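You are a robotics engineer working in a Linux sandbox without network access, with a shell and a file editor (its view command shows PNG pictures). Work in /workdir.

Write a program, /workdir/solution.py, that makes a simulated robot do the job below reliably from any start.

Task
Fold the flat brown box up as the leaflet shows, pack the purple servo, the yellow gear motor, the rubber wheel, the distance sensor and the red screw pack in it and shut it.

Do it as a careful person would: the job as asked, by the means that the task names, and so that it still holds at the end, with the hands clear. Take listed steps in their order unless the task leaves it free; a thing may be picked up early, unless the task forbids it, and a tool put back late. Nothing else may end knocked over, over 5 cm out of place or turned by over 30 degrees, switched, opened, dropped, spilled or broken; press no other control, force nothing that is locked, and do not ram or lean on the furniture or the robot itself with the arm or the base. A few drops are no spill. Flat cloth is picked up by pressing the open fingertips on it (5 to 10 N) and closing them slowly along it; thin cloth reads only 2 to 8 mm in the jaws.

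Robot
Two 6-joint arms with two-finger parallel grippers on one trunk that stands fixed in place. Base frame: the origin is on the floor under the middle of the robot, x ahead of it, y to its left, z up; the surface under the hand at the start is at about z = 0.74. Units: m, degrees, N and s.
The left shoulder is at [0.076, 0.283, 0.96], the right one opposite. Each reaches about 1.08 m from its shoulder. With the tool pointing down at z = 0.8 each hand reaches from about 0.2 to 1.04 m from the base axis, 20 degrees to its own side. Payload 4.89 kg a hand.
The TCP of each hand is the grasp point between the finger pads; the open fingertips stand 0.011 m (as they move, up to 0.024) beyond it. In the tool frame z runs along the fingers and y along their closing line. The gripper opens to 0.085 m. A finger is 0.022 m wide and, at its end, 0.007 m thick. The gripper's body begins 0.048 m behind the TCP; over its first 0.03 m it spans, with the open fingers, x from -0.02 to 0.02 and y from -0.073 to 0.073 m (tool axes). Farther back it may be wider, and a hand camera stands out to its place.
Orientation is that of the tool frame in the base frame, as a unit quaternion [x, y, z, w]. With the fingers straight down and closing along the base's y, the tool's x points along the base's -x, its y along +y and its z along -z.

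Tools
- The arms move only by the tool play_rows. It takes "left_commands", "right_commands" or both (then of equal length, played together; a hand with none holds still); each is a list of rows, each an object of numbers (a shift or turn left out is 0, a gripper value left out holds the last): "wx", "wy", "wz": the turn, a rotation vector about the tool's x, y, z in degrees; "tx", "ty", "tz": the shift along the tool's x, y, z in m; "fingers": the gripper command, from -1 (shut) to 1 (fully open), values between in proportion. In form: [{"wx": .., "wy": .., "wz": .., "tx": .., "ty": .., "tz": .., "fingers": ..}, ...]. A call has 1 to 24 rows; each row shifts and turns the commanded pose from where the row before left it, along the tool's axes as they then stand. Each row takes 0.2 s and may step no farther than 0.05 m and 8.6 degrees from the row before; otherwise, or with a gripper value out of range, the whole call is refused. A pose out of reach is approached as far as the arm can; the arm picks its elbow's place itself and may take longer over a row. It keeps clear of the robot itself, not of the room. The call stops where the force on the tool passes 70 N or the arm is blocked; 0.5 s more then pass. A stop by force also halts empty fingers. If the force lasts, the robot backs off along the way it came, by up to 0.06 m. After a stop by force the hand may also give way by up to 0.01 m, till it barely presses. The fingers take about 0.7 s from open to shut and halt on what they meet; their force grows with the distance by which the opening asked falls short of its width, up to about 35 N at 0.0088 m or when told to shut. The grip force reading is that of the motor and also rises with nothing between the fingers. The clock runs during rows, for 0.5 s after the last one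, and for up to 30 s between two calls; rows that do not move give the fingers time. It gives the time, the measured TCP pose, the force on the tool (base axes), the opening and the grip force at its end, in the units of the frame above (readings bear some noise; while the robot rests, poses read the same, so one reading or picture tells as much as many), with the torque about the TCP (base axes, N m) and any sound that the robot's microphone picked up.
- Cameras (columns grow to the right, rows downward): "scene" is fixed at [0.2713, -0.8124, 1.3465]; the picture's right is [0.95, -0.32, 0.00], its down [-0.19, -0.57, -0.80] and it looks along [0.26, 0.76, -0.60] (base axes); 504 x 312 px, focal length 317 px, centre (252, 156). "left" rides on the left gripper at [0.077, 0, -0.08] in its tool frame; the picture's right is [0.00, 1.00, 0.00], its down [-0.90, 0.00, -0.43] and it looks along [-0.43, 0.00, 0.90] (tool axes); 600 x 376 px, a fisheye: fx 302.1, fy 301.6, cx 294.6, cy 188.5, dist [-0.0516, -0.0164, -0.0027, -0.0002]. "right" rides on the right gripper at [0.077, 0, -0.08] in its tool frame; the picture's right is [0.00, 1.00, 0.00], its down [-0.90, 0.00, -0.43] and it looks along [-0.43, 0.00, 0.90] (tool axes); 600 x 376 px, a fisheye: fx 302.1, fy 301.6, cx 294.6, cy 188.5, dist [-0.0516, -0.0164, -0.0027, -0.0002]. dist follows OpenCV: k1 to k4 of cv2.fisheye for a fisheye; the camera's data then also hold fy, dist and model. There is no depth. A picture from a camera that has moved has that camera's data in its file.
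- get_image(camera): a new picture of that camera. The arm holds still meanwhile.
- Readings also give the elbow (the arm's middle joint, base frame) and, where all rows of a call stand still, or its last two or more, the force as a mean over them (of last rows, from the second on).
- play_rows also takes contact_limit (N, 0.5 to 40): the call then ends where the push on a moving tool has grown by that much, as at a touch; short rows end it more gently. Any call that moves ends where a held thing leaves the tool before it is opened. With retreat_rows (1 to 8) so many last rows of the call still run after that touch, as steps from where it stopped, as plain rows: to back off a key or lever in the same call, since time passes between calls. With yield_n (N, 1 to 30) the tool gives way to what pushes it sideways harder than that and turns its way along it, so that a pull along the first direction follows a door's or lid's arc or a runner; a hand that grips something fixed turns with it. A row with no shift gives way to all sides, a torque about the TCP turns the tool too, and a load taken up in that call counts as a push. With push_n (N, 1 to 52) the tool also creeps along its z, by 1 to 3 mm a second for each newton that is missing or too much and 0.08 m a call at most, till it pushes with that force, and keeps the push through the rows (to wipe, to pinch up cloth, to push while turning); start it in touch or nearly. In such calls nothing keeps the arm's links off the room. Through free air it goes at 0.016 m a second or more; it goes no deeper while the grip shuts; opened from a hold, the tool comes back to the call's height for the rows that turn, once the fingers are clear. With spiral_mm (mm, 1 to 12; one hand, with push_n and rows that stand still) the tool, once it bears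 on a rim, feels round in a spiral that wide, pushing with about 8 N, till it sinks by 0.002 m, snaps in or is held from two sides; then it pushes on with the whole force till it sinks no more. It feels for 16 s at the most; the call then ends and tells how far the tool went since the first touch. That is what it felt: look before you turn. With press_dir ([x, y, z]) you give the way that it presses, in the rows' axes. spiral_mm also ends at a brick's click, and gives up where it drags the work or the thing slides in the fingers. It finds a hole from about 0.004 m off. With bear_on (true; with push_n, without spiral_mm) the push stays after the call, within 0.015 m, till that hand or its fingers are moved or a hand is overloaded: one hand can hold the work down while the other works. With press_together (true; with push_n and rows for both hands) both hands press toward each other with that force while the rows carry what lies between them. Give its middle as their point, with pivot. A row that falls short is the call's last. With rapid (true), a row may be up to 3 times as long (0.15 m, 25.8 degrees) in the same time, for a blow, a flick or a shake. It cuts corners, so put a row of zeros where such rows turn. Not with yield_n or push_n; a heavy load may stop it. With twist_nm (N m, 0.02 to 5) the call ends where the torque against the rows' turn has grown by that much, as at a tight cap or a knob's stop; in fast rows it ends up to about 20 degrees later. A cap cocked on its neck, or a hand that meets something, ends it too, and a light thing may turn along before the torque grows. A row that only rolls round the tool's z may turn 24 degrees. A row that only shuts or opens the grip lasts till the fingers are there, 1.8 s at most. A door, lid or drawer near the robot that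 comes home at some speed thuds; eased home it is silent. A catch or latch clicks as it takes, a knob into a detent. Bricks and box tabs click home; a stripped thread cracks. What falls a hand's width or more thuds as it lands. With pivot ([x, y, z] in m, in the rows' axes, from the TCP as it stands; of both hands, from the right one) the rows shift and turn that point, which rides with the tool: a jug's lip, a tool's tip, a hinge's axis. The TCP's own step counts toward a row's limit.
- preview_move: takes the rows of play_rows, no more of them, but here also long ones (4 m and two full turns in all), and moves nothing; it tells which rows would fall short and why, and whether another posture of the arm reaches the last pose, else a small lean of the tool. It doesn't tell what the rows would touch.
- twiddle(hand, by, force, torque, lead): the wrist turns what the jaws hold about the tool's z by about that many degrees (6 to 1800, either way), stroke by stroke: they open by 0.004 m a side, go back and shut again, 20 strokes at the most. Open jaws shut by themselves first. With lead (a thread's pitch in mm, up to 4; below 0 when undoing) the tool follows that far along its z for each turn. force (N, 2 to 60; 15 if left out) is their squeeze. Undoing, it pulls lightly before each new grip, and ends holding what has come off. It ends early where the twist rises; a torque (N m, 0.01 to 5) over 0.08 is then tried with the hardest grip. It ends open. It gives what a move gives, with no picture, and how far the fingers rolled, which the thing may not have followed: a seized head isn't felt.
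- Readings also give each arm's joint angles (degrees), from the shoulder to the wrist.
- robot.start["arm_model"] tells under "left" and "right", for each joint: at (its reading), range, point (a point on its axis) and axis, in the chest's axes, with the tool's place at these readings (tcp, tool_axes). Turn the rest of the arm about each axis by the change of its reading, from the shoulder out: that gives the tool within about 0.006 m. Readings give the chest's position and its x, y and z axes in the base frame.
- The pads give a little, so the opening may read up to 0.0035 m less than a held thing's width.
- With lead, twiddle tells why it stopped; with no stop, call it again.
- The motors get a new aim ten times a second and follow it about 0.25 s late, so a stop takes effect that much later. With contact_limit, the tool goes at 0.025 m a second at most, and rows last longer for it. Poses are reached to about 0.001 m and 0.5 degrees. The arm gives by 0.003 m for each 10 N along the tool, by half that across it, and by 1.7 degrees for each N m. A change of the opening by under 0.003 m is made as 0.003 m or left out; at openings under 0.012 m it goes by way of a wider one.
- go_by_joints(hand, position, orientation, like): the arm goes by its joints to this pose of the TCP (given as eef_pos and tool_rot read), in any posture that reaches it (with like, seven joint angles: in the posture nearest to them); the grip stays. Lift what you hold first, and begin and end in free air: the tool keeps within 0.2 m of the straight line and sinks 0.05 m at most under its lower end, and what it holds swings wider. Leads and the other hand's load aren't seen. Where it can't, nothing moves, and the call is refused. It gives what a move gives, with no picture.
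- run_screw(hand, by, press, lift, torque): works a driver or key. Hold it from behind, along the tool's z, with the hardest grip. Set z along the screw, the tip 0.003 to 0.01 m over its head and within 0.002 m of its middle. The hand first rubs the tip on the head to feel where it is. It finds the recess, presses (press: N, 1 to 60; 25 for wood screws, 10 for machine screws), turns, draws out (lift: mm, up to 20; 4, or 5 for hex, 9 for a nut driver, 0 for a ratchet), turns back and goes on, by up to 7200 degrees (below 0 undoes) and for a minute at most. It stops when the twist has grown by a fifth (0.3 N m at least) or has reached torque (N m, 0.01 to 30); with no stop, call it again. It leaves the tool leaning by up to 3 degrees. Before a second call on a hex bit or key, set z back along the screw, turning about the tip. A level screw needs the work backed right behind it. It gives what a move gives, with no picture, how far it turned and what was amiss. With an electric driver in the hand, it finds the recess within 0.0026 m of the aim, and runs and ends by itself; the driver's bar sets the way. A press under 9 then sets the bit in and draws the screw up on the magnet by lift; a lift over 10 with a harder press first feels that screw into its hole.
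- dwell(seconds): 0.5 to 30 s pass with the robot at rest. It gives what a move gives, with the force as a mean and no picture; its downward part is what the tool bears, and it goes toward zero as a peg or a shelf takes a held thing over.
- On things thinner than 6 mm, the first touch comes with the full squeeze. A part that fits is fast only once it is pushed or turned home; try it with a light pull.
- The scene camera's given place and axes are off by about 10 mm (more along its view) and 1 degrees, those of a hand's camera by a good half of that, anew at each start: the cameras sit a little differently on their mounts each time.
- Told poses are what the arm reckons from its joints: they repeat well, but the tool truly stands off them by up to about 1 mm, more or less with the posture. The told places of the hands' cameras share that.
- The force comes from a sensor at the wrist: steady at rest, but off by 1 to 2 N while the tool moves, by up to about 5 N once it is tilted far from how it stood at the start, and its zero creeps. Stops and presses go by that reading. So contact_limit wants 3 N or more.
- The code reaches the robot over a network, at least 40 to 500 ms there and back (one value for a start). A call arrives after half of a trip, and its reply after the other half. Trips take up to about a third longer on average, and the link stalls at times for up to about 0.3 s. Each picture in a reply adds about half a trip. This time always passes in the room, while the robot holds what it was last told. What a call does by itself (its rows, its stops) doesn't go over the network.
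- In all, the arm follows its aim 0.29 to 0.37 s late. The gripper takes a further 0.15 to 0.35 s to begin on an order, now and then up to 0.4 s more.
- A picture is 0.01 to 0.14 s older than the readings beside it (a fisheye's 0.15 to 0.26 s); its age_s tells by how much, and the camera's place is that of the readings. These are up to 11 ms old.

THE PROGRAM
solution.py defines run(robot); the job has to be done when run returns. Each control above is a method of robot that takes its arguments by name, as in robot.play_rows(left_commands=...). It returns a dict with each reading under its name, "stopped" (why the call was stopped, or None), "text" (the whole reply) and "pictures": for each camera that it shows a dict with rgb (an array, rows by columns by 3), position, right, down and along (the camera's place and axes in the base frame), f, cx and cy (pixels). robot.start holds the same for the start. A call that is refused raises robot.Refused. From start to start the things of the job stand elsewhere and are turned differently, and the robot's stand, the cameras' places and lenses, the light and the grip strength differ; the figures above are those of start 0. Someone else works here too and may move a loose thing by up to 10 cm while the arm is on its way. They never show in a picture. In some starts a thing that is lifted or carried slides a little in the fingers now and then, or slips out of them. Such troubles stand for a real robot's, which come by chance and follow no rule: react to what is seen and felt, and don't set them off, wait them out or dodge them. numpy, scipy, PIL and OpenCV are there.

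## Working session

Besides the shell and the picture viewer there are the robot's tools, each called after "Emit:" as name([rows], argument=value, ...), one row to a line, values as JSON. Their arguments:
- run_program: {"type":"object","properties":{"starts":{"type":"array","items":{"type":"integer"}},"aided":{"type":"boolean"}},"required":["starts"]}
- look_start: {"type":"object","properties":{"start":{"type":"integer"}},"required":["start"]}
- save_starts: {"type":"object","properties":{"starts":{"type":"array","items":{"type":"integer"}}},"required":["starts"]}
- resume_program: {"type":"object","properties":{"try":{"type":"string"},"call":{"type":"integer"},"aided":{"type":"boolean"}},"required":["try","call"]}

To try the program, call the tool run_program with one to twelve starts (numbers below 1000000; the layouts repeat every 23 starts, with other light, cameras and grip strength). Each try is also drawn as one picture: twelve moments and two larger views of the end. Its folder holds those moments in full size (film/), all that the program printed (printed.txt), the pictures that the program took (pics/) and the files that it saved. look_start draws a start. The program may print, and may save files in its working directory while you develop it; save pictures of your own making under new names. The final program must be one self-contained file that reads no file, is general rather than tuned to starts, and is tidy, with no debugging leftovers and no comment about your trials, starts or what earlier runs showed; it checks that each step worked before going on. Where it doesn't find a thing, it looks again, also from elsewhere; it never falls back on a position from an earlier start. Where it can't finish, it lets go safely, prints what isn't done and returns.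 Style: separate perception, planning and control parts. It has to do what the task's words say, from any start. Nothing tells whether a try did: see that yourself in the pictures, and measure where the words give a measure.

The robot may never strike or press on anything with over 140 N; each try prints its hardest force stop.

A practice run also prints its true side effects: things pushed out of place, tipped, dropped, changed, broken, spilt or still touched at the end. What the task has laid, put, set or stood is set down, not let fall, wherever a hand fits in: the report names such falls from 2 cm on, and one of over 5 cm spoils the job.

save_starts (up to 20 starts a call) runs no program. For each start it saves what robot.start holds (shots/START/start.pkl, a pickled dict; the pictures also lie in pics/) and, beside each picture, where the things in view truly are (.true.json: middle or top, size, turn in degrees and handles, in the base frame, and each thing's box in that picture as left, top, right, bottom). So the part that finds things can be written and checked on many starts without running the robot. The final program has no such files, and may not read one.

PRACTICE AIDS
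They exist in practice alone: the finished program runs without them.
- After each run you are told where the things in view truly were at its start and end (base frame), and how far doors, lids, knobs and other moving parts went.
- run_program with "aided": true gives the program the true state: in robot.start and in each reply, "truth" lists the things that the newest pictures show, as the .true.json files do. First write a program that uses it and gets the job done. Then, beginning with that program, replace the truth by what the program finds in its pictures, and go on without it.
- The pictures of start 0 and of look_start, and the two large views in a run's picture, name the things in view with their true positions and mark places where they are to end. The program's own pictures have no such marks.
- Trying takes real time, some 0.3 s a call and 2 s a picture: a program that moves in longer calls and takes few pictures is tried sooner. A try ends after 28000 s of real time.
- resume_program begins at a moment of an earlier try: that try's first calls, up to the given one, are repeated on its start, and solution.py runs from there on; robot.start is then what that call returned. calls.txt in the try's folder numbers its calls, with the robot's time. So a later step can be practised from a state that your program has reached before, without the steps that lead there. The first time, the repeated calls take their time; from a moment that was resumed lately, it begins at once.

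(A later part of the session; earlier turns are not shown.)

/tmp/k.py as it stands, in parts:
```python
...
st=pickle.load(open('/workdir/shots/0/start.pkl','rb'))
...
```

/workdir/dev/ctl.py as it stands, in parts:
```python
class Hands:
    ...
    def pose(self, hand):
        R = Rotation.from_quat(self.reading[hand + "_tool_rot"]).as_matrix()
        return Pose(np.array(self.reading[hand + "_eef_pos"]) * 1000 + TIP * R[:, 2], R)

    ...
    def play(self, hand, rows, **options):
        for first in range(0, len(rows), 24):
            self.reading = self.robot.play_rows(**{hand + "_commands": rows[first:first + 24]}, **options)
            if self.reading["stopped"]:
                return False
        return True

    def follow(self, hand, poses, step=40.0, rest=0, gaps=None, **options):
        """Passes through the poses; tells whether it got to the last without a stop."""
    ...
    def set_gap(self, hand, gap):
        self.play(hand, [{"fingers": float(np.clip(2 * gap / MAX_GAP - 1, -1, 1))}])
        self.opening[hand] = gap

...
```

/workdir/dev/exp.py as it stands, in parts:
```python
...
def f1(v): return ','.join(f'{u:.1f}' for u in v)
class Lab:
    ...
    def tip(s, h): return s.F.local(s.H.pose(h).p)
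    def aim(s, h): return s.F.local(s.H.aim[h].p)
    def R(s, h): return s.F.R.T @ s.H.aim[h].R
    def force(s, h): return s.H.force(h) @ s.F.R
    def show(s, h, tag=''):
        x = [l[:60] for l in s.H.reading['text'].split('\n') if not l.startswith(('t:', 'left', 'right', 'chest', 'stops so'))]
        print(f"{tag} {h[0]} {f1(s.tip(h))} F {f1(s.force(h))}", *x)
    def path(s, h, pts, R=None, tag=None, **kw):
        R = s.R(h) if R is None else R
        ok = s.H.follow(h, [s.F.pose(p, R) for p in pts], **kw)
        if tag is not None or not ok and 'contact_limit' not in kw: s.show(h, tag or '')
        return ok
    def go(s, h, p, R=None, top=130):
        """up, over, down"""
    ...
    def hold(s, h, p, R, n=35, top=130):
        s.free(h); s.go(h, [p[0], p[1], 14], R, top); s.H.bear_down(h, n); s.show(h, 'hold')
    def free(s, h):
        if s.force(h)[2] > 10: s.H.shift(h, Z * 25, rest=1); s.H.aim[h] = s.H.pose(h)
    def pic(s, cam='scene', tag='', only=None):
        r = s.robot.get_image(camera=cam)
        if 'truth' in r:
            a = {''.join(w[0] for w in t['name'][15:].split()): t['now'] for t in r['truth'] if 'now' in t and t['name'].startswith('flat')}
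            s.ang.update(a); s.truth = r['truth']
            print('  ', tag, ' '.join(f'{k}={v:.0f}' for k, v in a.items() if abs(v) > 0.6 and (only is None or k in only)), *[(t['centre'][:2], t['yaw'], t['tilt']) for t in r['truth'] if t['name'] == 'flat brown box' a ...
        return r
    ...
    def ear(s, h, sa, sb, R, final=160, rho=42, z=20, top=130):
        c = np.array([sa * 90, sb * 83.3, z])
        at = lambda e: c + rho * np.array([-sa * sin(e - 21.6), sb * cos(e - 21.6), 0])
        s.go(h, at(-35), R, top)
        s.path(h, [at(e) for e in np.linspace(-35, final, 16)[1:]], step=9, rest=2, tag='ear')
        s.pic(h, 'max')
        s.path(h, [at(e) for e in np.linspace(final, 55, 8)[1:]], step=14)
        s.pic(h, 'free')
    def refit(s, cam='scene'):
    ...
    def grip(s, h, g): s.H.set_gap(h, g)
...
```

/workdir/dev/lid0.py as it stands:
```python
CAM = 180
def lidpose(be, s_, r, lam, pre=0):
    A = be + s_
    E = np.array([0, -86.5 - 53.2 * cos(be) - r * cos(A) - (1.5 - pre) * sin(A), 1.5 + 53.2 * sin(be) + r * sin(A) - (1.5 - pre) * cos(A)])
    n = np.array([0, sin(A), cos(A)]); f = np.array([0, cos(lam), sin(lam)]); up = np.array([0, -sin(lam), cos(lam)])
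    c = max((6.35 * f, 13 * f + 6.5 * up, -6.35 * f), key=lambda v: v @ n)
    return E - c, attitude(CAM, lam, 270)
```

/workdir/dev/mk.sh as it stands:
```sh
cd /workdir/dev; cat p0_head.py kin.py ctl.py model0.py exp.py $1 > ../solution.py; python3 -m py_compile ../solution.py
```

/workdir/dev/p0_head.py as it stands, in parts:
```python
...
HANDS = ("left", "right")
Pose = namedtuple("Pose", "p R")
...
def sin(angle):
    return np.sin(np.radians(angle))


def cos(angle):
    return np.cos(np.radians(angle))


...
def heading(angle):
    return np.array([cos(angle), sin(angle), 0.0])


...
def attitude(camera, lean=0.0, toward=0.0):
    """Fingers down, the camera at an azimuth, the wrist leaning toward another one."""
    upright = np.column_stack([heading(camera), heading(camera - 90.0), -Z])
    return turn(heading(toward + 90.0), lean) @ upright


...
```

```bash
cd /workdir; ls shots/0 shots/0/pics; cat shots/0/pics/000_scene.true.json | head -c 6000; cat runs/031_start0/printed.txt | head -60
```

```text
shots/0:
pics
start.pkl

shots/0/pics:
000_left.json
000_left.png
000_left.true.json
000_right.json
000_right.png
000_right.true.json
000_scene.json
000_scene.png
000_scene.true.json
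{"time_s": 0.0, "things": [{"name": "flat brown box", "centre": [0.423, -0.108, 0.741], "size": [0.173, 0.173, 0.003], "yaw": 172.0, "tilt": 0, "foot_top_z": [0.74, 0.743], "box": [194, 151, 259, 194]}, {"name": "purple servo", "centre": [0.495, 0.162, 0.75], "size": [0.054, 0.042, 0.02], "yaw": 114.0, "tilt": 0, "foot_top_z": [0.74, 0.76], "box": [218, 114, 233, 126]}, {"name": "flat brown box inside", "top": [0.423, -0.11, 0.743], "size": [0.146, 0.136], "yaw": 172.0}, {"name": "yellow gear motor", "centre": [0.727, 0.214, 0.749], "size": [0.065, 0.036, 0.019], "yaw": 131.0, "tilt": 0, "foot_top_z": [0.74, 0.759], "box": [270, 101, 286, 110]}, {"name": "rubber wheel", "centre": [0.597, 0.21, 0.749], "size": [0.041, 0.041, 0.018], "yaw": 67.0, "tilt": 0, "foot_top_z": [0.74, 0.758], "box": [242, 106, 253, 115]}, {"name": "distance sensor", "centre": [0.707, 0.032, 0.749], "size": [0.046, 0.022, 0.018], "yaw": -121.0, "tilt": 0, "foot_top_z": [0.74, 0.758], "box": [288, 124, 296, 135]}, {"name": "red screw pack", "centre": [0.629, -0.004, 0.749], "size": [0.052, 0.034, 0.018], "yaw": 67.0, "tilt": 0, "foot_top_z": [0.74, 0.758], "box": [270, 132, 281, 145]}, {"name": "box leaflet", "centre": [0.817, -0.257, 0.873], "size": [0.42, 0.193, 0.265], "yaw": -87.0, "tilt": 0, "foot_top_z": [0.74, 1.005], "box": [304, 72, 485, 239]}, {"name": "flat brown box left back ear", "centre": [0.519, -0.235, 0.741], "handles": [[0.506, -0.256, 0.741]], "moves": "turns", "axis": [-0.99, 0.14, 0.0], "pivot": [0.524, -0.206, 0.741], "now": 0.0, "shut_open": [90.0, 0.0], "box": [260, 184, 279, 201]}, {"name": "flat brown box left side", "centre": [0.535, -0.124, 0.741], "moves": "turns", "axis": [-0.14, -0.99, 0.0], "pivot": [0.509, -0.12, 0.741], "now": -0.0, "shut_open": [90.0, 0.0], "box":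 [248, 150, 277, 186]}, {"name": "flat brown box left lid wing", "centre": [0.494, -0.345, 0.741], "handles": [[0.508, -0.36, 0.741]], "moves": "turns", "axis": [-0.14, -0.99, 0.0], "pivot": [0.474, -0.339, 0.741], "now": 0.0, "shut_open": [90.0, 0.0], "box": [262, 202, 292, 249]}, {"name": "flat brown box left front ear", "centre": [0.551, -0.013, 0.741], "handles": [[0.543, 0.011, 0.741]], "moves": "turns", "axis": [0.99, -0.14, 0.0], "pivot": [0.547, -0.042, 0.741], "now": -0.0, "shut_open": [90.0, 0.0], "box": [246, 140, 263, 151]}, {"name": "flat brown box back wall", "centre": [0.407, -0.221, 0.741], "moves": "turns", "axis": [-0.99, 0.14, 0.0], "pivot": [0.411, -0.194, 0.741], "now": -0.0, "shut_open": [90.0, 0.0], "box": [196, 187, 263, 209]}, {"name": "flat brown box lid", "centre": [0.392, -0.327, 0.741], "moves": "turns", "axis": [-0.99, 0.14, 0.0], "pivot": [0.404, -0.247, 0.741], "now": 0.0, "shut_open": [90.0, 0.0], "box": [199, 200, 276, 263]}, {"name": "flat brown box inner wall", "centre": [0.447, 0.063, 0.741], "handles": [[0.45, 0.081, 0.741]], "moves": "turns", "axis": [0.99, -0.14, 0.0], "pivot": [0.443, 0.037, 0.741], "now": -0.0, "shut_open": [90.0, 0.0], "box": [194, 132, 244, 145]}, {"name": "flat brown box lid flap", "centre": [0.378, -0.43, 0.741], "handles": [[0.376, -0.445, 0.741]], "moves": "turns", "axis": [-0.99, 0.14, 0.0], "pivot": [0.381, -0.408, 0.741], "now": 0.0, "shut_open": [90.0, 0.0], "box": [205, 251, 274, 280]}]}frame 427.0,-108.4,-7.8 5
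hold l -0.2,25.4,6.1 F -8.5,4.9,34.5
ear r -63.0,-51.4,15.1 F 0.8,-0.3,-0.2
   max rbe=165 iw=99 fw=90 wt=80 rs=89 rfe=90 ls=89 lbe=-24
   free rbe=86 iw=99 fw=90 wt=80 rfe=90 ls=89 rs=89
ear r 61.8,-51.9,15.2 F -1.2,-0.4,-0.6
   max lbe=162 iw=99 fw=90 wt=80 ls=89 rfe=90 rs=89 rbe=86
   free lbe=85 iw=99 fw=90 wt=80 rfe=90 ls=89 rs=89
hold l -10.7,-170.5,7.1 F -10.5,9.8,45.6
lift r 120.3,-234.1,30.5 F -0.1,0.3,-0.5
lift r 120.1,-234.3,30.4 F -0.1,0.2,-0.2
lift r 120.0,-234.6,30.6 F 0.0,-0.2,-0.8
lift r 120.0,-234.3,30.7 F -0.2,0.1,-0.3
lift r -0.1,-340.0,32.9 F 0.1,0.0,-0.7
lift r 0.5,-340.3,33.0 F -0.2,0.1,-0.5
lift r -0.2,-339.7,32.6 F -0.6,-0.1,-0.1
lift r -0.0,-339.9,32.6 F -0.5,0.0,-0.4
frame 430.6,-111.1,-8.8 4
hold r 26.0,-253.4,5.4 F -8.2,3.1,42.9
lift l -120.6,-225.5,31.7 F -1.1,1.6,-0.1
lift l -124.0,-225.6,32.3 F -11.1,1.9,3.0
over l -59.7,-225.8,10.0 F -0.6,0.4,3.9
   max rlw=169 llw=5 rbe=86 lbe=85 rs=89 iw=99 ([0.433, -0.112], 171.0, 0)
   free rlw=92 llw=5 rbe=86 lbe=85 rs=89 iw=99 ([0.434, -0.112], 171.0, 0)
hold l 0.1,18.9,6.3 F -8.4,4.0,32.1
frame 433.6,-111.6,-9.0 4
in r -0.1,-262.0,75.1 F -0.7,-1.0,-0.3
    rlw=92 llw=5 ([0.434, -0.112], 171.0, 0)
in r -0.5,-195.1,74.8 F -0.3,-1.1,-0.6
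    rlw=92 llw=5 ([0.434, -0.112], 171.0, 0)
in r -0.6,-158.6,7.4 F -0.4,-1.0,-0.6
    rlw=92 llw=5 ([0.434, -0.112], 171.0, 0)
(92, 0, -5, 30) r -0.8,-94.5,37.8 F -0.5,-0.9,-1.0
    rlw=92 llw=5 ([0.434, -0.112], 171.0, 0)
   free rlw=92 llw=5 ([0.434, -0.112], 171.0, 0)
```

View /workdir/start0/pics/000_scene.png

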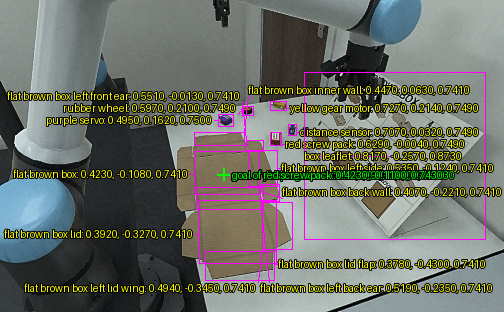

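```bash
cd /workdir/dev; cat >> exp.py <<'EOF'
    def flift(s, h, hinge, out, L, R, N, dz=-1.5, first=50, n=5, still=8):
        o = heading(out); c = np.array([*hinge, 11 * abs(R[2, 0]) + 6.35 * abs(R[2, 1])])
        edge = lambda t: c + o * (11 + L * cos(t) + 1.5 * sin(t)) + Z * (dz + (L - 3) * sin(t))
        s.go(h, c + o * (L + 17) + Z * 6, R, top=40 if s.aim(h)[2] < 45 and np.linalg.norm(s.aim(h) - c) < L + 60 else 130)
        s.path(h, [c + o * (L + 16) + Z * dz], step=4)
        H = s.H; Rw = H.aim[h].R; rows = [{}] * still; last = edge(0)
        for t in np.linspace(0, first, n + 1)[1:]:
            d = Rw.T @ s.F.R @ (edge(t) - last) / 1000; last = edge(t)
            rows.append(dict(tx=float(d[0]), ty=float(d[1]), tz=float(d[2])))
        H.play(h, rows, push_n=N, press_dir=[float(v) for v in Rw.T @ s.F.R @ -o])
        H.aim[h] = H.pose(h)
        p = s.tip(h) - c
        print(f'N={N} out {p @ o:.1f} (exp {(edge(first) - c) @ o:.1f}) z {p[2]:.1f} F {f1(s.force(h))}', H.reading['stopped'] or '')
        return np.linalg.norm(s.force(h)) > 2.5
EOF
cat > e18.py <<'EOF'
def run(robot):
    s = Lab(robot)
    for k in HANDS: s.H.set_gap(k, 0)
    def test(h, hinge, out, L, R, Ns, **kw):
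        for N in Ns:
            ok = s.flift(h, hinge, out, L, R, N, **kw)
            s.pic(h, 'at')
            s.path(h, [s.aim(h) + heading(out) * 45], step=15, rest=1); s.H.aim[h] = s.H.pose(h)
            s.refit(h) if False else None
            if ok: break
    s.hold('right', (-45, -25), attitude(270, 22, 235), 45); s.refit()
    test('left', (86.5, -10), 0, 53.5, attitude(0), (7, 10, 13, 16, 20))
    s.go('left', [60, 160, 130], attitude(90))
    s.hold('right', (30, -30), attitude(270, 22, 290), 45); s.refit()
    test('left', (-86.5, -10), 180, 53.5, attitude(180), (24, 20, 16, 13))
    s.go('left', [-60, 160, 130], attitude(90))
    s.free('right'); s.go('right', [0, -400, 130], attitude(270))
    s.hold('left', (-10, -190), attitude(90, 25, 90), 45); s.refit()
    test('right', (82.5, -225), 0, 43.5, attitude(180), (7, 10, 13, 16, 20)); s.refit()
    test('right', (0, -302.7), 270, 45.3, attitude(270), (10, 13, 16, 20)); s.refit()
EOF
sh mk.sh e18.py
```

```text
(no output)
```

Emit:
run_program(starts=[0], aided=true)

```text
start 0: the program ran to its end; ended at 120 s after 59 calls; force stops 1, the hardest at 70 N; side effects: spares lid is still touched; picture: runs/032_start0/film.png
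truly, at the start (base frame, m): flat brown box middle [0.423, -0.108, 0.741], turned 172.0 degrees; purple servo middle [0.495, 0.162, 0.75], turned 114.0 degrees; flat brown box inside top [0.423, -0.11, 0.743], turned 172.0 degrees; yellow gear motor middle [0.727, 0.214, 0.749], turned 131.0 degrees; rubber wheel middle [0.597, 0.21, 0.749], turned 67.0 degrees; distance sensor middle [0.707, 0.032, 0.749], turned -121.0 degrees; red screw pack middle [0.629, -0.004, 0.749], turned 67.0 degrees; box leaflet middle [0.817, -0.257, 0.873], turned -87.0 degrees; flat brown box left back ear middle [0.519, -0.235, 0.741], turned to 0.0 degrees (shut 90.0, open 0.0); flat brown box left side middle [0.535, -0.124, 0.741], turned to -0.0 degrees (shut 90.0, open 0.0); flat brown box left lid wing middle [0.494, -0.345, 0.741], turned to 0.0 degrees (shut 90.0, open 0.0); flat brown box left front ear middle [0.551, -0.013, 0.741], turned to -0.0 degrees (shut 90.0, open 0.0); flat brown box back wall middle [0.407, -0.221, 0.741], turned to -0.0 degrees (shut 90.0, open 0.0); flat brown box lid middle [0.392, -0.327, 0.741], turned to 0.0 degrees (shut 90.0, open 0.0); flat brown box inner wall middle [0.447, 0.063, 0.741], turned to -0.0 degrees (shut 90.0, open 0.0); flat brown box lid flap middle [0.378, -0.43, 0.741], turned to 0.0 degrees (shut 90.0, open 0.0)
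truly, at the end (base frame, m): flat brown box middle [0.43, -0.102, 0.742], turned 172.0 degrees; purple servo middle [0.495, 0.162, 0.75], turned 114.0 degrees; yellow gear motor middle [0.727, 0.214, 0.749], turned 131.0 degrees; rubber wheel middle [0.597, 0.21, 0.749], turned 67.0 degrees; distance sensor middle [0.707, 0.032, 0.749], turned -121.0 degrees; red screw pack middle [0.629, -0.004, 0.749], turned 67.0 degrees; flat brown box lid middle [0.398, -0.321, 0.741], turned to 0.0 degrees (shut 90.0, open 0.0); flat brown box back wall middle [0.414, -0.214, 0.741], turned to -0.0 degrees (shut 90.0, open 0.0); flat brown box lid flap middle [0.384, -0.423, 0.747], turned to 13.7 degrees (shut 90.0, open 0.0); flat brown box right lid wing middle [0.296, -0.31, 0.742], turned to 0.5 degrees (shut 90.0, open 0.0); flat brown box left lid wing middle [0.499, -0.339, 0.747], turned to 15.5 degrees (shut 90.0, open 0.0); flat brown box right back ear middle [0.304, -0.198, 0.75], turned to 0.2 degrees (shut 90.0, open 0.0); flat brown box left back ear middle [0.525, -0.23, 0.75], turned to 0.1 degrees (shut 90.0, open 0.0); flat brown box right side middle [0.32, -0.086, 0.75], turned to 19.4 degrees (shut 90.0, open 0.0); flat brown box left side middle [0.541, -0.119, 0.75], turned to 17.7 degrees (shut 90.0, open 0.0); flat brown box front wall middle [0.447, 0.01, 0.742], turned to 0.2 degrees (shut 90.0, open 0.0)
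truly, parts that move: flat brown box left back ear turns from 90 (shut) to 0 (open) degrees: 0 at the start, 0 to 0.1 on the way, 0.1 at the end; flat brown box left side turns from 90 (shut) to 0 (open) degrees: -0 at the start, -0 to 45 on the way, 17.7 at the end; flat brown box left lid wing turns from 90 (shut) to 0 (open) degrees: 0 at the start, 0 to 41.1 on the way, 15.5 at the end; flat brown box left front ear turns from 90 (shut) to 0 (open) degrees: -0 at the start, -0 to -0 on the way, -0 at the end; flat brown box back wall turns from 90 (shut) to 0 (open) degrees: -0 at the start, -0.2 to 0.3 on the way, -0 at the end; flat brown box lid turns from 90 (shut) to 0 (open) degrees: 0 at the start, -0.3 to 2.2 on the way, 0 at the end; flat brown box inner wall turns from 90 (shut) to 0 (open) degrees: -0 at the start, -0 to -0 on the way, -0 at the end; flat brown box lid flap turns from 90 (shut) to 0 (open) degrees: 0 at the start, 0 to 37.4 on the way, 13.7 at the end
hold r -45.4,-25.6,5.8 F -6.2,-2.2,45.9
frame 423.2,-108.2,-8.0 5
N=7 out 47.8 (exp 46.5) z 37.3 F 0.1,-0.1,-0.5 
   at 
N=10 out 49.3 (exp 46.5) z 37.2 F 0.1,-0.1,-0.8 
   at ls=2
N=13 out 49.4 (exp 46.5) z 36.2 F 4.2,0.7,-2.0 
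   at ls=45
hold r 30.0,-29.2,5.8 F -9.1,-1.7,43.6
frame 423.6,-108.0,-7.8 5
N=24 out 42.6 (exp 46.5) z 38.7 F -9.2,3.1,2.8 
   at rs=48 ls=18
hold l -8.9,-189.8,7.2 F -10.8,9.9,44.8
frame 428.6,-109.4,-8.3 4
N=7 out 42.4 (exp 40.1) z 30.0 F -0.0,0.1,-0.7 
   at rs=19 ls=18
N=10 out 44.8 (exp 40.1) z 29.2 F 6.5,-0.9,-0.6 
   at llw=41 rs=19 ls=18
frame 428.6,-109.6,-8.3 4
N=10 out 44.2 (exp 41.3) z 30.2 F -0.6,-0.3,-0.6 
   at lf=5 llw=16 rs=19 ls=18
 r 1.1,-364.5,0.0 F 0.7,-0.2,4.2 stopped in row 2 (right hand): the force on the tool passed 
N=13 out 38.3 (exp 41.3) z 31.4 F 0.2,-3.7,-1.3 
   at lf=37 l=2 llw=16 rs=19 ls=18
frame 430.4,-102.4,-8.3 5
```

```bash
cd /workdir/runs/032_start0; ls; tail -14 calls.txt | cut -c1-220
```

```text
calls.txt
film
film.png
pics
printed.txt
solution.py
46 97.9 s get_image
47 99.4 s play_rows
48 99.5 s get_image
49 104.6 s play_rows
50 105.7 s play_rows
51 109.0 s play_rows
52 109.0 s get_image
53 110.5 s play_rows
54 112.2 s play_rows
55 113.7 s play_rows
56 117.0 s play_rows
57 117.0 s get_image
58 119.4 s play_rows
59 119.5 s get_image
```

```bash
cd /workdir/dev
python3 - <<'EOF'
s=open('exp.py').read()
s=s.replace("s.path(h, [c + o * (L + 16) + Z * dz], step=4)","s.path(h, [c + o * (L + 16) + Z * 2.5], step=4); s.path(h, [c + o * (L + 16) + Z * dz], step=1.1)")
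s+='''    def fold2(s, h, hinge, out, L, R, final, lever=41, N=17, only=None):
        o = heading(out); c = np.array([*hinge, 11 * abs(R[2, 0]) + 6.35 * abs(R[2, 1])]); first = 50
        for k in range(3):
            if s.flift(h, hinge, out, L, R, N): break
            s.path(h, [s.aim(h) + o * 45], step=15, rest=1); s.H.aim[h] = s.H.pose(h)
        else: raise Trouble
        a = s.H.aim[h]; s.H.aim[h] = Pose(a.p - s.H.force(h) * 0.35, a.R)
        z0 = s.aim(h)[2] - c[2]
        pts = [c + o * (10.8 + (L - 3) * cos(t) + 1.5 * sin(t)) + Z * (z0 + (lever + 1.5 - z0) * (t - first) / (90 - first)) for t in np.linspace(first, 90, 6)[1:-1]]
        face = lambda t: c + o * (11 + lever * cos(t) + 1.5 * sin(t)) + Z * (1.5 + lever * sin(t) - 1.5 * cos(t))
        pts += [face(t) for t in np.linspace(90, final, 8)]
        s.path(h, pts, step=7, rest=2, tag='over')
        s.pic(h, 'max', only)
        s.path(h, [face(t) + Z * 2 for t in np.linspace(final, 90, 5)] + [face(90) + o * 22 + Z * 20], step=12, rest=1)
        s.H.aim[h] = s.H.pose(h); s.pic(h, 'free', only)
'''
open('exp.py','w').write(s)
EOF
cat lid0.py > e19.py; cat >> e19.py <<'EOF'
def run(robot):
    s = Lab(robot); K = ('bw', 'l', 'lf', 'llw', 'rlw')
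    s.refit(); s.grip('left', 0)
    s.free('right'); s.go('right', [0, -200, 130])
    s.hold('left', (0, 25), attitude(90, 20, 90), 35)
    h = 'right'
    s.ear(h, -1, -1, attitude(270, 10, 270), final=160, z=14)
    s.ear(h, 1, -1, attitude(270, 10, 270), final=160, z=14)
    s.go(h, [0, -400, 130], attitude(270))
    s.hold('left', (-10, -190), attitude(90, 25, 90), 45); s.refit()
    s.fold2(h, (82.5, -225), 0, 43.5, attitude(180), 172, lever=33, only=K); s.refit()
    s.fold2(h, (0, -302.7), 270, 45.3, attitude(270), 102, lever=34, only=K)
    s.path(h, [[0, -365, 120]])
    s.free('left'); s.go('left', [-100, -100, 150], attitude(0))
    s.hold('right', (25, -255), attitude(270, 20, 300), 45); s.refit()
    s.fold2('left', (-82.5, -225), 180, 43.5, attitude(0, 20, 90), 174, lever=33, only=K)
    s.hold('left', (0, 20), attitude(90, 20, 90), 30)
    s.free(h); s.go(h, [0, -370, 17], attitude(CAM, 42, 270), top=120); s.refit()
    def go(*st, cam='scene', step=10):
        s.H.follow(h, [s.F.pose(*lidpose(*q)) for q in st], step=step, rest=2); s.show(h, str(st[-1])); s.pic(cam, '', K)
    arc = lambda t: [0, -139.7 - 181 * cos(t) - 5, 181 * sin(t) - 3]
    s.path(h, [arc(t) for t in np.linspace(6.5, 70, 8)], step=15, rest=2, tag='arc'); s.pic('scene', '', K)
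    s.path(h, [arc(t) for t in np.linspace(70, 45, 3)] + [[0, -370, 110], [0, -370, 12]], step=30, rest=2, tag='out'); s.pic('scene', '', K)
    for pts in ([[0, -280, 12], [0, -240, 12]], [[0, -195, 12]], [[0, -158, 7]]):
        s.path(h, pts, step=10, rest=2, tag='in'); s.pic('scene', '', K)
    go((12, 60, 8, 42, 1), (25, 50, 6, 42, 2), (40, 40, 3, 42, 1), (55, 30, 0, 40), (70, 0, -3, 35), (92, 0, -5, 30), step=8)
    s.H.follow(h, [s.F.pose(*lidpose(*q)) for q in ((60, 0, -3, 35), (30, 10, 0, 40))], step=15); s.path(h, [[0, -200, 40]], step=20); s.pic('scene', 'free', K)
EOF
sh mk.sh e19.py
```

```text
(no output)
```

Emit:
resume_program(try="019_start0", call=82, aided=true)

```text
start 0: the program ran to its end; ended at 299 s after 74 calls; force stops 1, the hardest at 70 N; side effects: spares back is still touched; picture: runs/033_start0/film.png
truly, at the start (base frame, m): flat brown box middle [0.423, -0.108, 0.741], turned 172.0 degrees; purple servo middle [0.495, 0.162, 0.75], turned 114.0 degrees; flat brown box inside top [0.423, -0.11, 0.743], turned 172.0 degrees; yellow gear motor middle [0.727, 0.214, 0.749], turned 131.0 degrees; rubber wheel middle [0.597, 0.21, 0.749], turned 67.0 degrees; distance sensor middle [0.707, 0.032, 0.749], turned -121.0 degrees; red screw pack middle [0.629, -0.004, 0.749], turned 67.0 degrees; box leaflet middle [0.817, -0.257, 0.873], turned -87.0 degrees; flat brown box left back ear middle [0.519, -0.235, 0.741], turned to 0.0 degrees (shut 90.0, open 0.0); flat brown box left side middle [0.535, -0.124, 0.741], turned to -0.0 degrees (shut 90.0, open 0.0); flat brown box left lid wing middle [0.494, -0.345, 0.741], turned to 0.0 degrees (shut 90.0, open 0.0); flat brown box left front ear middle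 [0.551, -0.013, 0.741], turned to -0.0 degrees (shut 90.0, open 0.0); flat brown box back wall middle [0.407, -0.221, 0.741], turned to -0.0 degrees (shut 90.0, open 0.0); flat brown box lid middle [0.392, -0.327, 0.741], turned to 0.0 degrees (shut 90.0, open 0.0); flat brown box inner wall middle [0.447, 0.063, 0.741], turned to -0.0 degrees (shut 90.0, open 0.0); flat brown box lid flap middle [0.378, -0.43, 0.741], turned to 0.0 degrees (shut 90.0, open 0.0)
truly, at the end (base frame, m): flat brown box middle [0.457, 0.044, 0.741], turned 172.0 degrees; yellow gear motor middle [0.727, 0.214, 0.749], turned 131.0 degrees; rubber wheel middle [0.597, 0.21, 0.749], turned 67.0 degrees; distance sensor middle [0.707, 0.032, 0.749], turned -121.0 degrees; red screw pack middle [0.629, -0.004, 0.749], turned 67.0 degrees; flat brown box back wall middle [0.44, -0.068, 0.741], turned to -0.0 degrees (shut 90.0, open 0.0); flat brown box right back ear middle [0.386, -0.034, 0.769], turned to 81.0 degrees (shut 90.0, open 0.0); flat brown box left back ear middle [0.501, -0.05, 0.769], turned to 83.3 degrees (shut 90.0, open 0.0); flat brown box lid flap middle [0.412, -0.253, 0.814], turned to 53.5 degrees (shut 90.0, open 0.0); flat brown box lid middle [0.425, -0.17, 0.767], turned to 18.6 degrees (shut 90.0, open 0.0); flat brown box right lid wing middle [0.344, -0.155, 0.788], turned to 88.3 degrees (shut 90.0, open 0.0); flat brown box left lid wing middle [0.507, -0.179, 0.788], turned to 88.9 degrees (shut 90.0, open 0.0); flat brown box right side middle [0.371, 0.057, 0.768], turned to 88.8 degrees (shut 90.0, open 0.0); flat brown box left side middle [0.543, 0.032, 0.768], turned to 88.7 degrees (shut 90.0, open 0.0); flat brown box inner wall middle [0.468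, 0.123, 0.769], turned to 98.6 degrees (shut 90.0, open 0.0); flat brown box right front ear middle [0.412, 0.135, 0.769], turned to 89.6 degrees (shut 90.0, open 0.0)
truly, parts that move: flat brown box left back ear turns from 90 (shut) to 0 (open) degrees: 0 at the start, -24 to 162.4 on the way, 83.3 at the end; flat brown box left side turns from 90 (shut) to 0 (open) degrees: -0 at the start, -0 to 88.7 on the way, 88.7 at the end; flat brown box left lid wing turns from 90 (shut) to 0 (open) degrees: 0 at the start, 0 to 169 on the way, 88.9 at the end; flat brown box left front ear turns from 90 (shut) to 0 (open) degrees: -0 at the start, -0 to -0 on the way, -0 at the end; flat brown box back wall turns from 90 (shut) to 0 (open) degrees: -0 at the start, -0.2 to 10.1 on the way, -0 at the end; flat brown box lid turns from 90 (shut) to 0 (open) degrees: 0 at the start, -0.5 to 49.2 on the way, 18.6 at the end; flat brown box inner wall turns from 90 (shut) to 0 (open) degrees: -0 at the start, -0 to 99.4 on the way, 98.6 at the end; flat brown box lid flap turns from 90 (shut) to 0 (open) degrees: 0 at the start, 0 to 98.7 on the way, 53.5 at the end
frame 427.0,-108.4,-7.8 5
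hold l -0.7,25.0,6.2 F -8.9,4.9,34.7
ear r -62.0,-52.4,14.8 F 0.6,-0.4,-0.1
   max rbe=164 iw=99 fw=90 wt=80 rs=89 rfe=90 ls=89 lbe=-24
   free rbe=86 iw=99 fw=90 wt=80 rfe=90 ls=89 rs=89
ear r 62.1,-51.8,14.3 F -1.2,-0.3,0.0
   max lbe=162 iw=99 fw=90 wt=80 ls=89 rfe=90 rs=89 rbe=86
   free lbe=85 iw=99 fw=90 wt=80 rfe=90 ls=89 rs=89
hold l -9.6,-190.6,7.2 F -11.1,10.0,44.6
frame 427.9,-109.3,-7.8 4
N=17 out 42.6 (exp 40.1) z 31.8 F 8.9,-0.8,2.6 
over r 61.2,-225.0,8.6 F 1.0,0.6,4.0
   max llw=169
   free llw=89
frame 428.3,-110.1,-8.0 4
N=17 out 43.6 (exp 41.3) z 31.1 F -0.7,-8.5,2.9 
over r -0.4,-309.6,35.3 F 0.4,-3.2,-0.8
   max lf=99 llw=89 rlw=1
   free lf=51 llw=89 rlw=1
hold r 24.5,-255.2,5.3 F -8.0,2.5,46.0
frame 428.9,-110.1,-8.0 3
N=17 out 41.2 (exp 40.1) z 30.1 F -8.8,2.6,0.8 
over l -58.7,-224.3,10.8 F 0.8,1.4,3.9
   max rlw=167 lf=51 llw=89
   free lf=51 llw=89 rlw=88
hold l -0.1,20.5,6.1 F -7.3,3.5,30.2
frame 432.0,-111.1,-8.0 4
arc r -0.1,-207.6,167.2 F 0.5,-2.7,0.2
    lf=76 l=49 rlw=88 llw=89 bw=10
out r -0.3,-370.2,12.0 F -0.4,-0.9,-0.7
    lf=51 l=16 rlw=88 llw=89
in r 1.9,-248.7,15.6 F 1.1,-26.7,8.2
    lf=94 l=19 llw=89 rlw=88
in r 2.2,-204.4,16.2 F 0.1,-31.8,9.6
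    lf=94 l=19 llw=89 rlw=88
in r 2.0,-167.2,10.6 F 0.2,-31.0,8.8
    lf=96 l=17 llw=89 rlw=88
(92, 0, -5, 30) r 2.7,-132.1,41.8 F -0.5,-3.5,0.7 stopped in row 11 (right hand): the force on the tool passed
    lf=70 l=28 rlw=88 llw=89
   free lf=54 l=19 rlw=88 llw=89
```

```bash
cd /workdir/dev
tail -22 ../runs/033_start0/calls.txt | head -12
cat lid0.py > e20.py; cat >> e20.py <<'EOF'
def run(robot):
    s = Lab(robot, (432, -111.1), -8.0); K = ('bw', 'l', 'lf', 'llw', 'rlw'); h = 'right'
    def go(*st, cam='scene', step=10):
        s.H.follow(h, [s.F.pose(*lidpose(*q)) for q in st], step=step, rest=2); s.show(h, str(st[-1])); s.pic(cam, '', K)
    s.path(h, [[0, -350, 25], [0, -292, 25]], attitude(CAM, 50, 270), step=15, rest=1, tag='in'); s.pic('scene', '', K)
    arc = lambda t: [0, -139.7 - 154 * cos(t), 154 * sin(t)]
    s.path(h, [arc(t) for t in np.linspace(12, 45, 5)], step=15, rest=1, tag='arc'); s.pic('scene', '', K)
    go((8, 50, 145, 50), (8, 63, 140, 50))
    go((8, 63, 60, 50))
    go((10, 62, 20, 50), (14, 58, 8, 48, 1))
    go((25, 50, 6, 44, 2), (40, 40, 3, 42, 1), (55, 30, 0, 40), (70, 0, -3, 35), (92, 0, -5, 30), step=8)
    s.H.follow(h, [s.F.pose(*lidpose(*q)) for q in ((60, 0, -3, 35), (30, 10, 0, 40))], step=15); s.path(h, [[0, -200, 40]], step=20); s.pic('scene', 'free', K)
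    s.free('left'); s.go('left', [0, 120, 50], attitude(90, 45, 90), top=110); s.refit()
    s.path('left', [[0, 97, 36]], step=8, rest=1, tag='stop')
    go((33, 25, 3, 42), (55, 20, 0, 40), (70, 20, 3, 35), (91, 25, 8, 30)); s.show('left')
    go((91, 35, 18, 20), (91, 50, 24, 10), step=5); s.show('left')
    go((90, 62, 30, 10), (89, 66, 60, 10)); s.show('left')
    s.path('left', [[0, 140, 40], [0, 150, 84]], step=15); s.path('left', [[0, 135, 84]], attitude(90, 8, 90), rest=1); s.pic('scene', 'B off', K); s.show(h)
    G = np.array([0, 61, 123.6])
    T = lambda f: G + 45 * np.array([0, -cos(155 + f), sin(155 + f)]) + [0, 10, -20]
    s.path('left', [T(f) for f in (51, 63, 75, 87, 98)], step=5, rest=2, tag='tuck'); s.pic('scene', 'tuck', K); s.show(h)
    go((89, 72, 60, 10), (89, 79, 60, 10), step=3); s.show('left')
    s.path('left', [[0, 110, 70], [0, 170, 120]], step=15, rest=1); s.pic('scene', 'B off', K)
    go((89, 86, 60, 10), (89, 91, 60, 10), step=3)
    s.path(h, [s.aim(h) + Z * 15], step=3, rest=2, tag='off'); s.pic('scene', '', K)
    s.path(h, [s.aim(h) + Z * 100], step=20, rest=2, tag='off'); s.pic('scene', '', K)
    robot.dwell(seconds=20); s.pic('scene', '', K)
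EOF
sh mk.sh e20.py
```

```text
135 263.7 s play_rows
136 263.7 s get_image
137 268.0 s play_rows
138 270.7 s play_rows
139 271.8 s play_rows
140 276.3 s play_rows
141 276.4 s get_image
142 281.1 s play_rows
143 281.1 s get_image
144 284.9 s play_rows
145 284.9 s get_image
146 288.6 s play_rows
```

Emit:
resume_program(try="033_start0", call=144, aided=true)

```text
start 0: the program ran to its end; ended at 360 s after 42 calls; force stops 1, the hardest at 79 N; side effects: spares lid is still touched; picture: runs/034_start0/film.png
truly, at the start (base frame, m): flat brown box middle [0.423, -0.108, 0.741], turned 172.0 degrees; purple servo middle [0.495, 0.162, 0.75], turned 114.0 degrees; flat brown box inside top [0.423, -0.11, 0.743], turned 172.0 degrees; yellow gear motor middle [0.727, 0.214, 0.749], turned 131.0 degrees; rubber wheel middle [0.597, 0.21, 0.749], turned 67.0 degrees; distance sensor middle [0.707, 0.032, 0.749], turned -121.0 degrees; red screw pack middle [0.629, -0.004, 0.749], turned 67.0 degrees; box leaflet middle [0.817, -0.257, 0.873], turned -87.0 degrees; flat brown box left back ear middle [0.519, -0.235, 0.741], turned to 0.0 degrees (shut 90.0, open 0.0); flat brown box left side middle [0.535, -0.124, 0.741], turned to -0.0 degrees (shut 90.0, open 0.0); flat brown box left lid wing middle [0.494, -0.345, 0.741], turned to 0.0 degrees (shut 90.0, open 0.0); flat brown box left front ear middle [0.551, -0.013, 0.741], turned to -0.0 degrees (shut 90.0, open 0.0); flat brown box back wall middle [0.407, -0.221, 0.741], turned to -0.0 degrees (shut 90.0, open 0.0); flat brown box lid middle [0.392, -0.327, 0.741], turned to 0.0 degrees (shut 90.0, open 0.0); flat brown box inner wall middle [0.447, 0.063, 0.741], turned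 to -0.0 degrees (shut 90.0, open 0.0); flat brown box lid flap middle [0.378, -0.43, 0.741], turned to 0.0 degrees (shut 90.0, open 0.0)
truly, at the end (base frame, m): flat brown box middle [0.445, -0.016, 0.741], turned 172.0 degrees; purple servo middle [0.495, 0.162, 0.75], turned 114.0 degrees; flat brown box inside top [0.445, -0.018, 0.743], turned 172.0 degrees; yellow gear motor middle [0.727, 0.214, 0.749], turned 131.0 degrees; rubber wheel middle [0.597, 0.21, 0.749], turned 67.0 degrees; distance sensor middle [0.707, 0.032, 0.749], turned -121.0 degrees; red screw pack middle [0.629, -0.004, 0.749], turned 67.0 degrees; flat brown box lid flap middle [0.434, -0.1, 0.961], turned to 49.8 degrees (shut 90.0, open 0.0); flat brown box lid middle [0.43, -0.125, 0.867], turned to 38.5 degrees (shut 90.0, open 0.0); flat brown box wall top middle [0.456, 0.067, 0.795], turned to 80.8 degrees (shut 90.0, open 0.0); flat brown box left lid wing middle [0.516, -0.115, 0.869], turned to 85.3 degrees (shut 90.0, open 0.0); flat brown box right lid wing middle [0.35, -0.093, 0.869], turned to 85.3 degrees (shut 90.0, open 0.0); flat brown box inner wall middle [0.456, 0.063, 0.769], turned to 98.4 degrees (shut 90.0, open 0.0); flat brown box front wall middle [0.457, 0.07, 0.768], turned to 89.5 degrees (shut 90.0, open 0.0); flat brown box right front ear middle [0.399, 0.074, 0.769], turned to 89.6 degrees (shut 90.0, open 0.0); flat brown box left side middle [0.531, -0.028, 0.768], turned to 88.7 degrees (shut 90.0, open 0.0)
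truly, parts that move: flat brown box left back ear turns from 90 (shut) to 0 (open) degrees: 0 at the start, -24 to 162.4 on the way, 87.7 at the end; flat brown box left side turns from 90 (shut) to 0 (open) degrees: -0 at the start, -0 to 88.7 on the way, 88.7 at the end; flat brown box left lid wing turns from 90 (shut) to 0 (open) degrees: 0 at the start, 0 to 169 on the way, 85.3 at the end; flat brown box left front ear turns from 90 (shut) to 0 (open) degrees: -0 at the start, -0 to -0 on the way, -0 at the end; flat brown box back wall turns from 90 (shut) to 0 (open) degrees: -0 at the start, -0.2 to 91.7 on the way, 65.8 at the end; flat brown box lid turns from 90 (shut) to 0 (open) degrees: 0 at the start, -0.5 to 65.1 on the way, 38.5 at the end; flat brown box inner wall turns from 90 (shut) to 0 (open) degrees: -0 at the start, -0 to 99.4 on the way, 98.4 at the end; flat brown box lid flap turns from 90 (shut) to 0 (open) degrees: 0 at the start, 0 to 98.7 on the way, 49.8 at the end
in r 0.4,-292.2,24.9 F -0.2,-2.1,-0.8
    lf=56 l=16 llw=89
arc r 0.4,-248.5,108.2 F -0.8,-1.7,-1.4
    lf=51 l=38 llw=89
(8, 63, 140, 50) r 0.2,-189.4,125.8 F -1.0,-2.5,-1.3
    lf=50 l=57 rlw=88
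(8, 63, 60, 50) r -0.3,-163.3,49.9 F -0.4,-2.5,-0.7
    l=61 bw=10 rlw=88
(14, 58, 8, 48, 1) r 0.8,-145.6,7.0 F -0.2,-4.5,0.1
    bw=9 l=65
(92, 0, -5, 30) r 1.0,-95.0,43.7 F -3.1,-4.6,22.4
    bw=88 l=37
   free l=33 bw=36 rlw=88
frame 433.3,-111.0,-7.7 3
stop l 0.1,97.0,36.1 F -1.6,4.1,0.6
(91, 25, 8, 30) r -0.1,-89.9,58.0 F -0.3,-3.6,-0.7
    bw=90 l=34 llw=89 ([0.433, -0.112], 172.0, 4)
 l 0.2,97.6,36.3 F -1.6,6.5,0.5
(91, 50, 24, 10) r 0.2,-81.3,69.8 F 0.3,-26.4,4.3
    bw=92 l=44 llw=89 ([0.435, -0.106], 172.0, 8)
 l 0.8,105.5,36.0 F -2.0,29.1,0.6
(89, 66, 60, 10) r 1.4,-67.3,82.1 F -0.2,-7.2,2.0 stopped in row 5 (right hand): the force on the tool passed 
    bw=91 l=43 llw=85 ([0.437, -0.096], 172.0, 12)
 l 2.5,117.8,35.3 F -1.8,9.6,0.7 stopped in row 5 (right hand): the force on the tool passed 
   B off l=42 bw=67 llw=85
 r 1.5,-66.1,81.8 F -0.3,-0.2,-0.2
tuck l 1.3,103.0,59.6 F -0.7,1.1,-0.3
   tuck l=43 bw=66 llw=85
 r 1.5,-66.1,81.8 F -0.4,-0.4,-0.1
(89, 79, 60, 10) r -0.1,-33.6,67.9 F -0.6,-0.1,0.7
    l=44 bw=68 llw=85
 l 1.3,103.0,59.7 F -0.6,1.0,-0.3
   B off l=44 bw=68 llw=85 rlw=85
(89, 91, 60, 10) r -0.7,-20.0,57.2 F -0.2,-0.7,0.3
    bw=68 l=44 llw=85 rlw=85
off r -0.6,-20.1,72.8 F -0.2,-0.3,-0.1
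    l=42 bw=66 llw=85 rlw=85
off r -0.6,-21.0,172.4 F -0.9,-0.1,-0.5
    lf=50 l=38 llw=85 rlw=85
    lf=50 l=38 llw=85 rlw=85
```

```bash
cd /workdir/runs/034_start0; ls pics | grep png | tr '\n' ' '; python3 - <<'EOF'
from PIL import Image
import glob
fs=sorted(glob.glob('pics/*scene.png'))
sel=[fs[i] for i in (6,7,9,10,11,-1)]
W=Image.new('RGB',(1440,960))
for k,f in enumerate(sel):
    W.paste(Image.open(f).crop((150,80,310,240)).resize((480,480),Image.LANCZOS),((k%3)*480,(k//3)*480))
W.save('/tmp/m.png'); print(sel)
EOF
```

```text
183_scene.png 185_scene.png 187_scene.png 189_scene.png 191_scene.png 193_scene.png 196_scene.png 199_scene.png 202_scene.png 204_scene.png 206_scene.png 209_scene.png 211_scene.png 213_scene.png 215_scene.png 217_scene.png 219_scene.png 221_scene.png 224_scene.png ['pics/196_scene.png', 'pics/199_scene.png', 'pics/204_scene.png', 'pics/206_scene.png', 'pics/209_scene.png', 'pics/224_scene.png']
```

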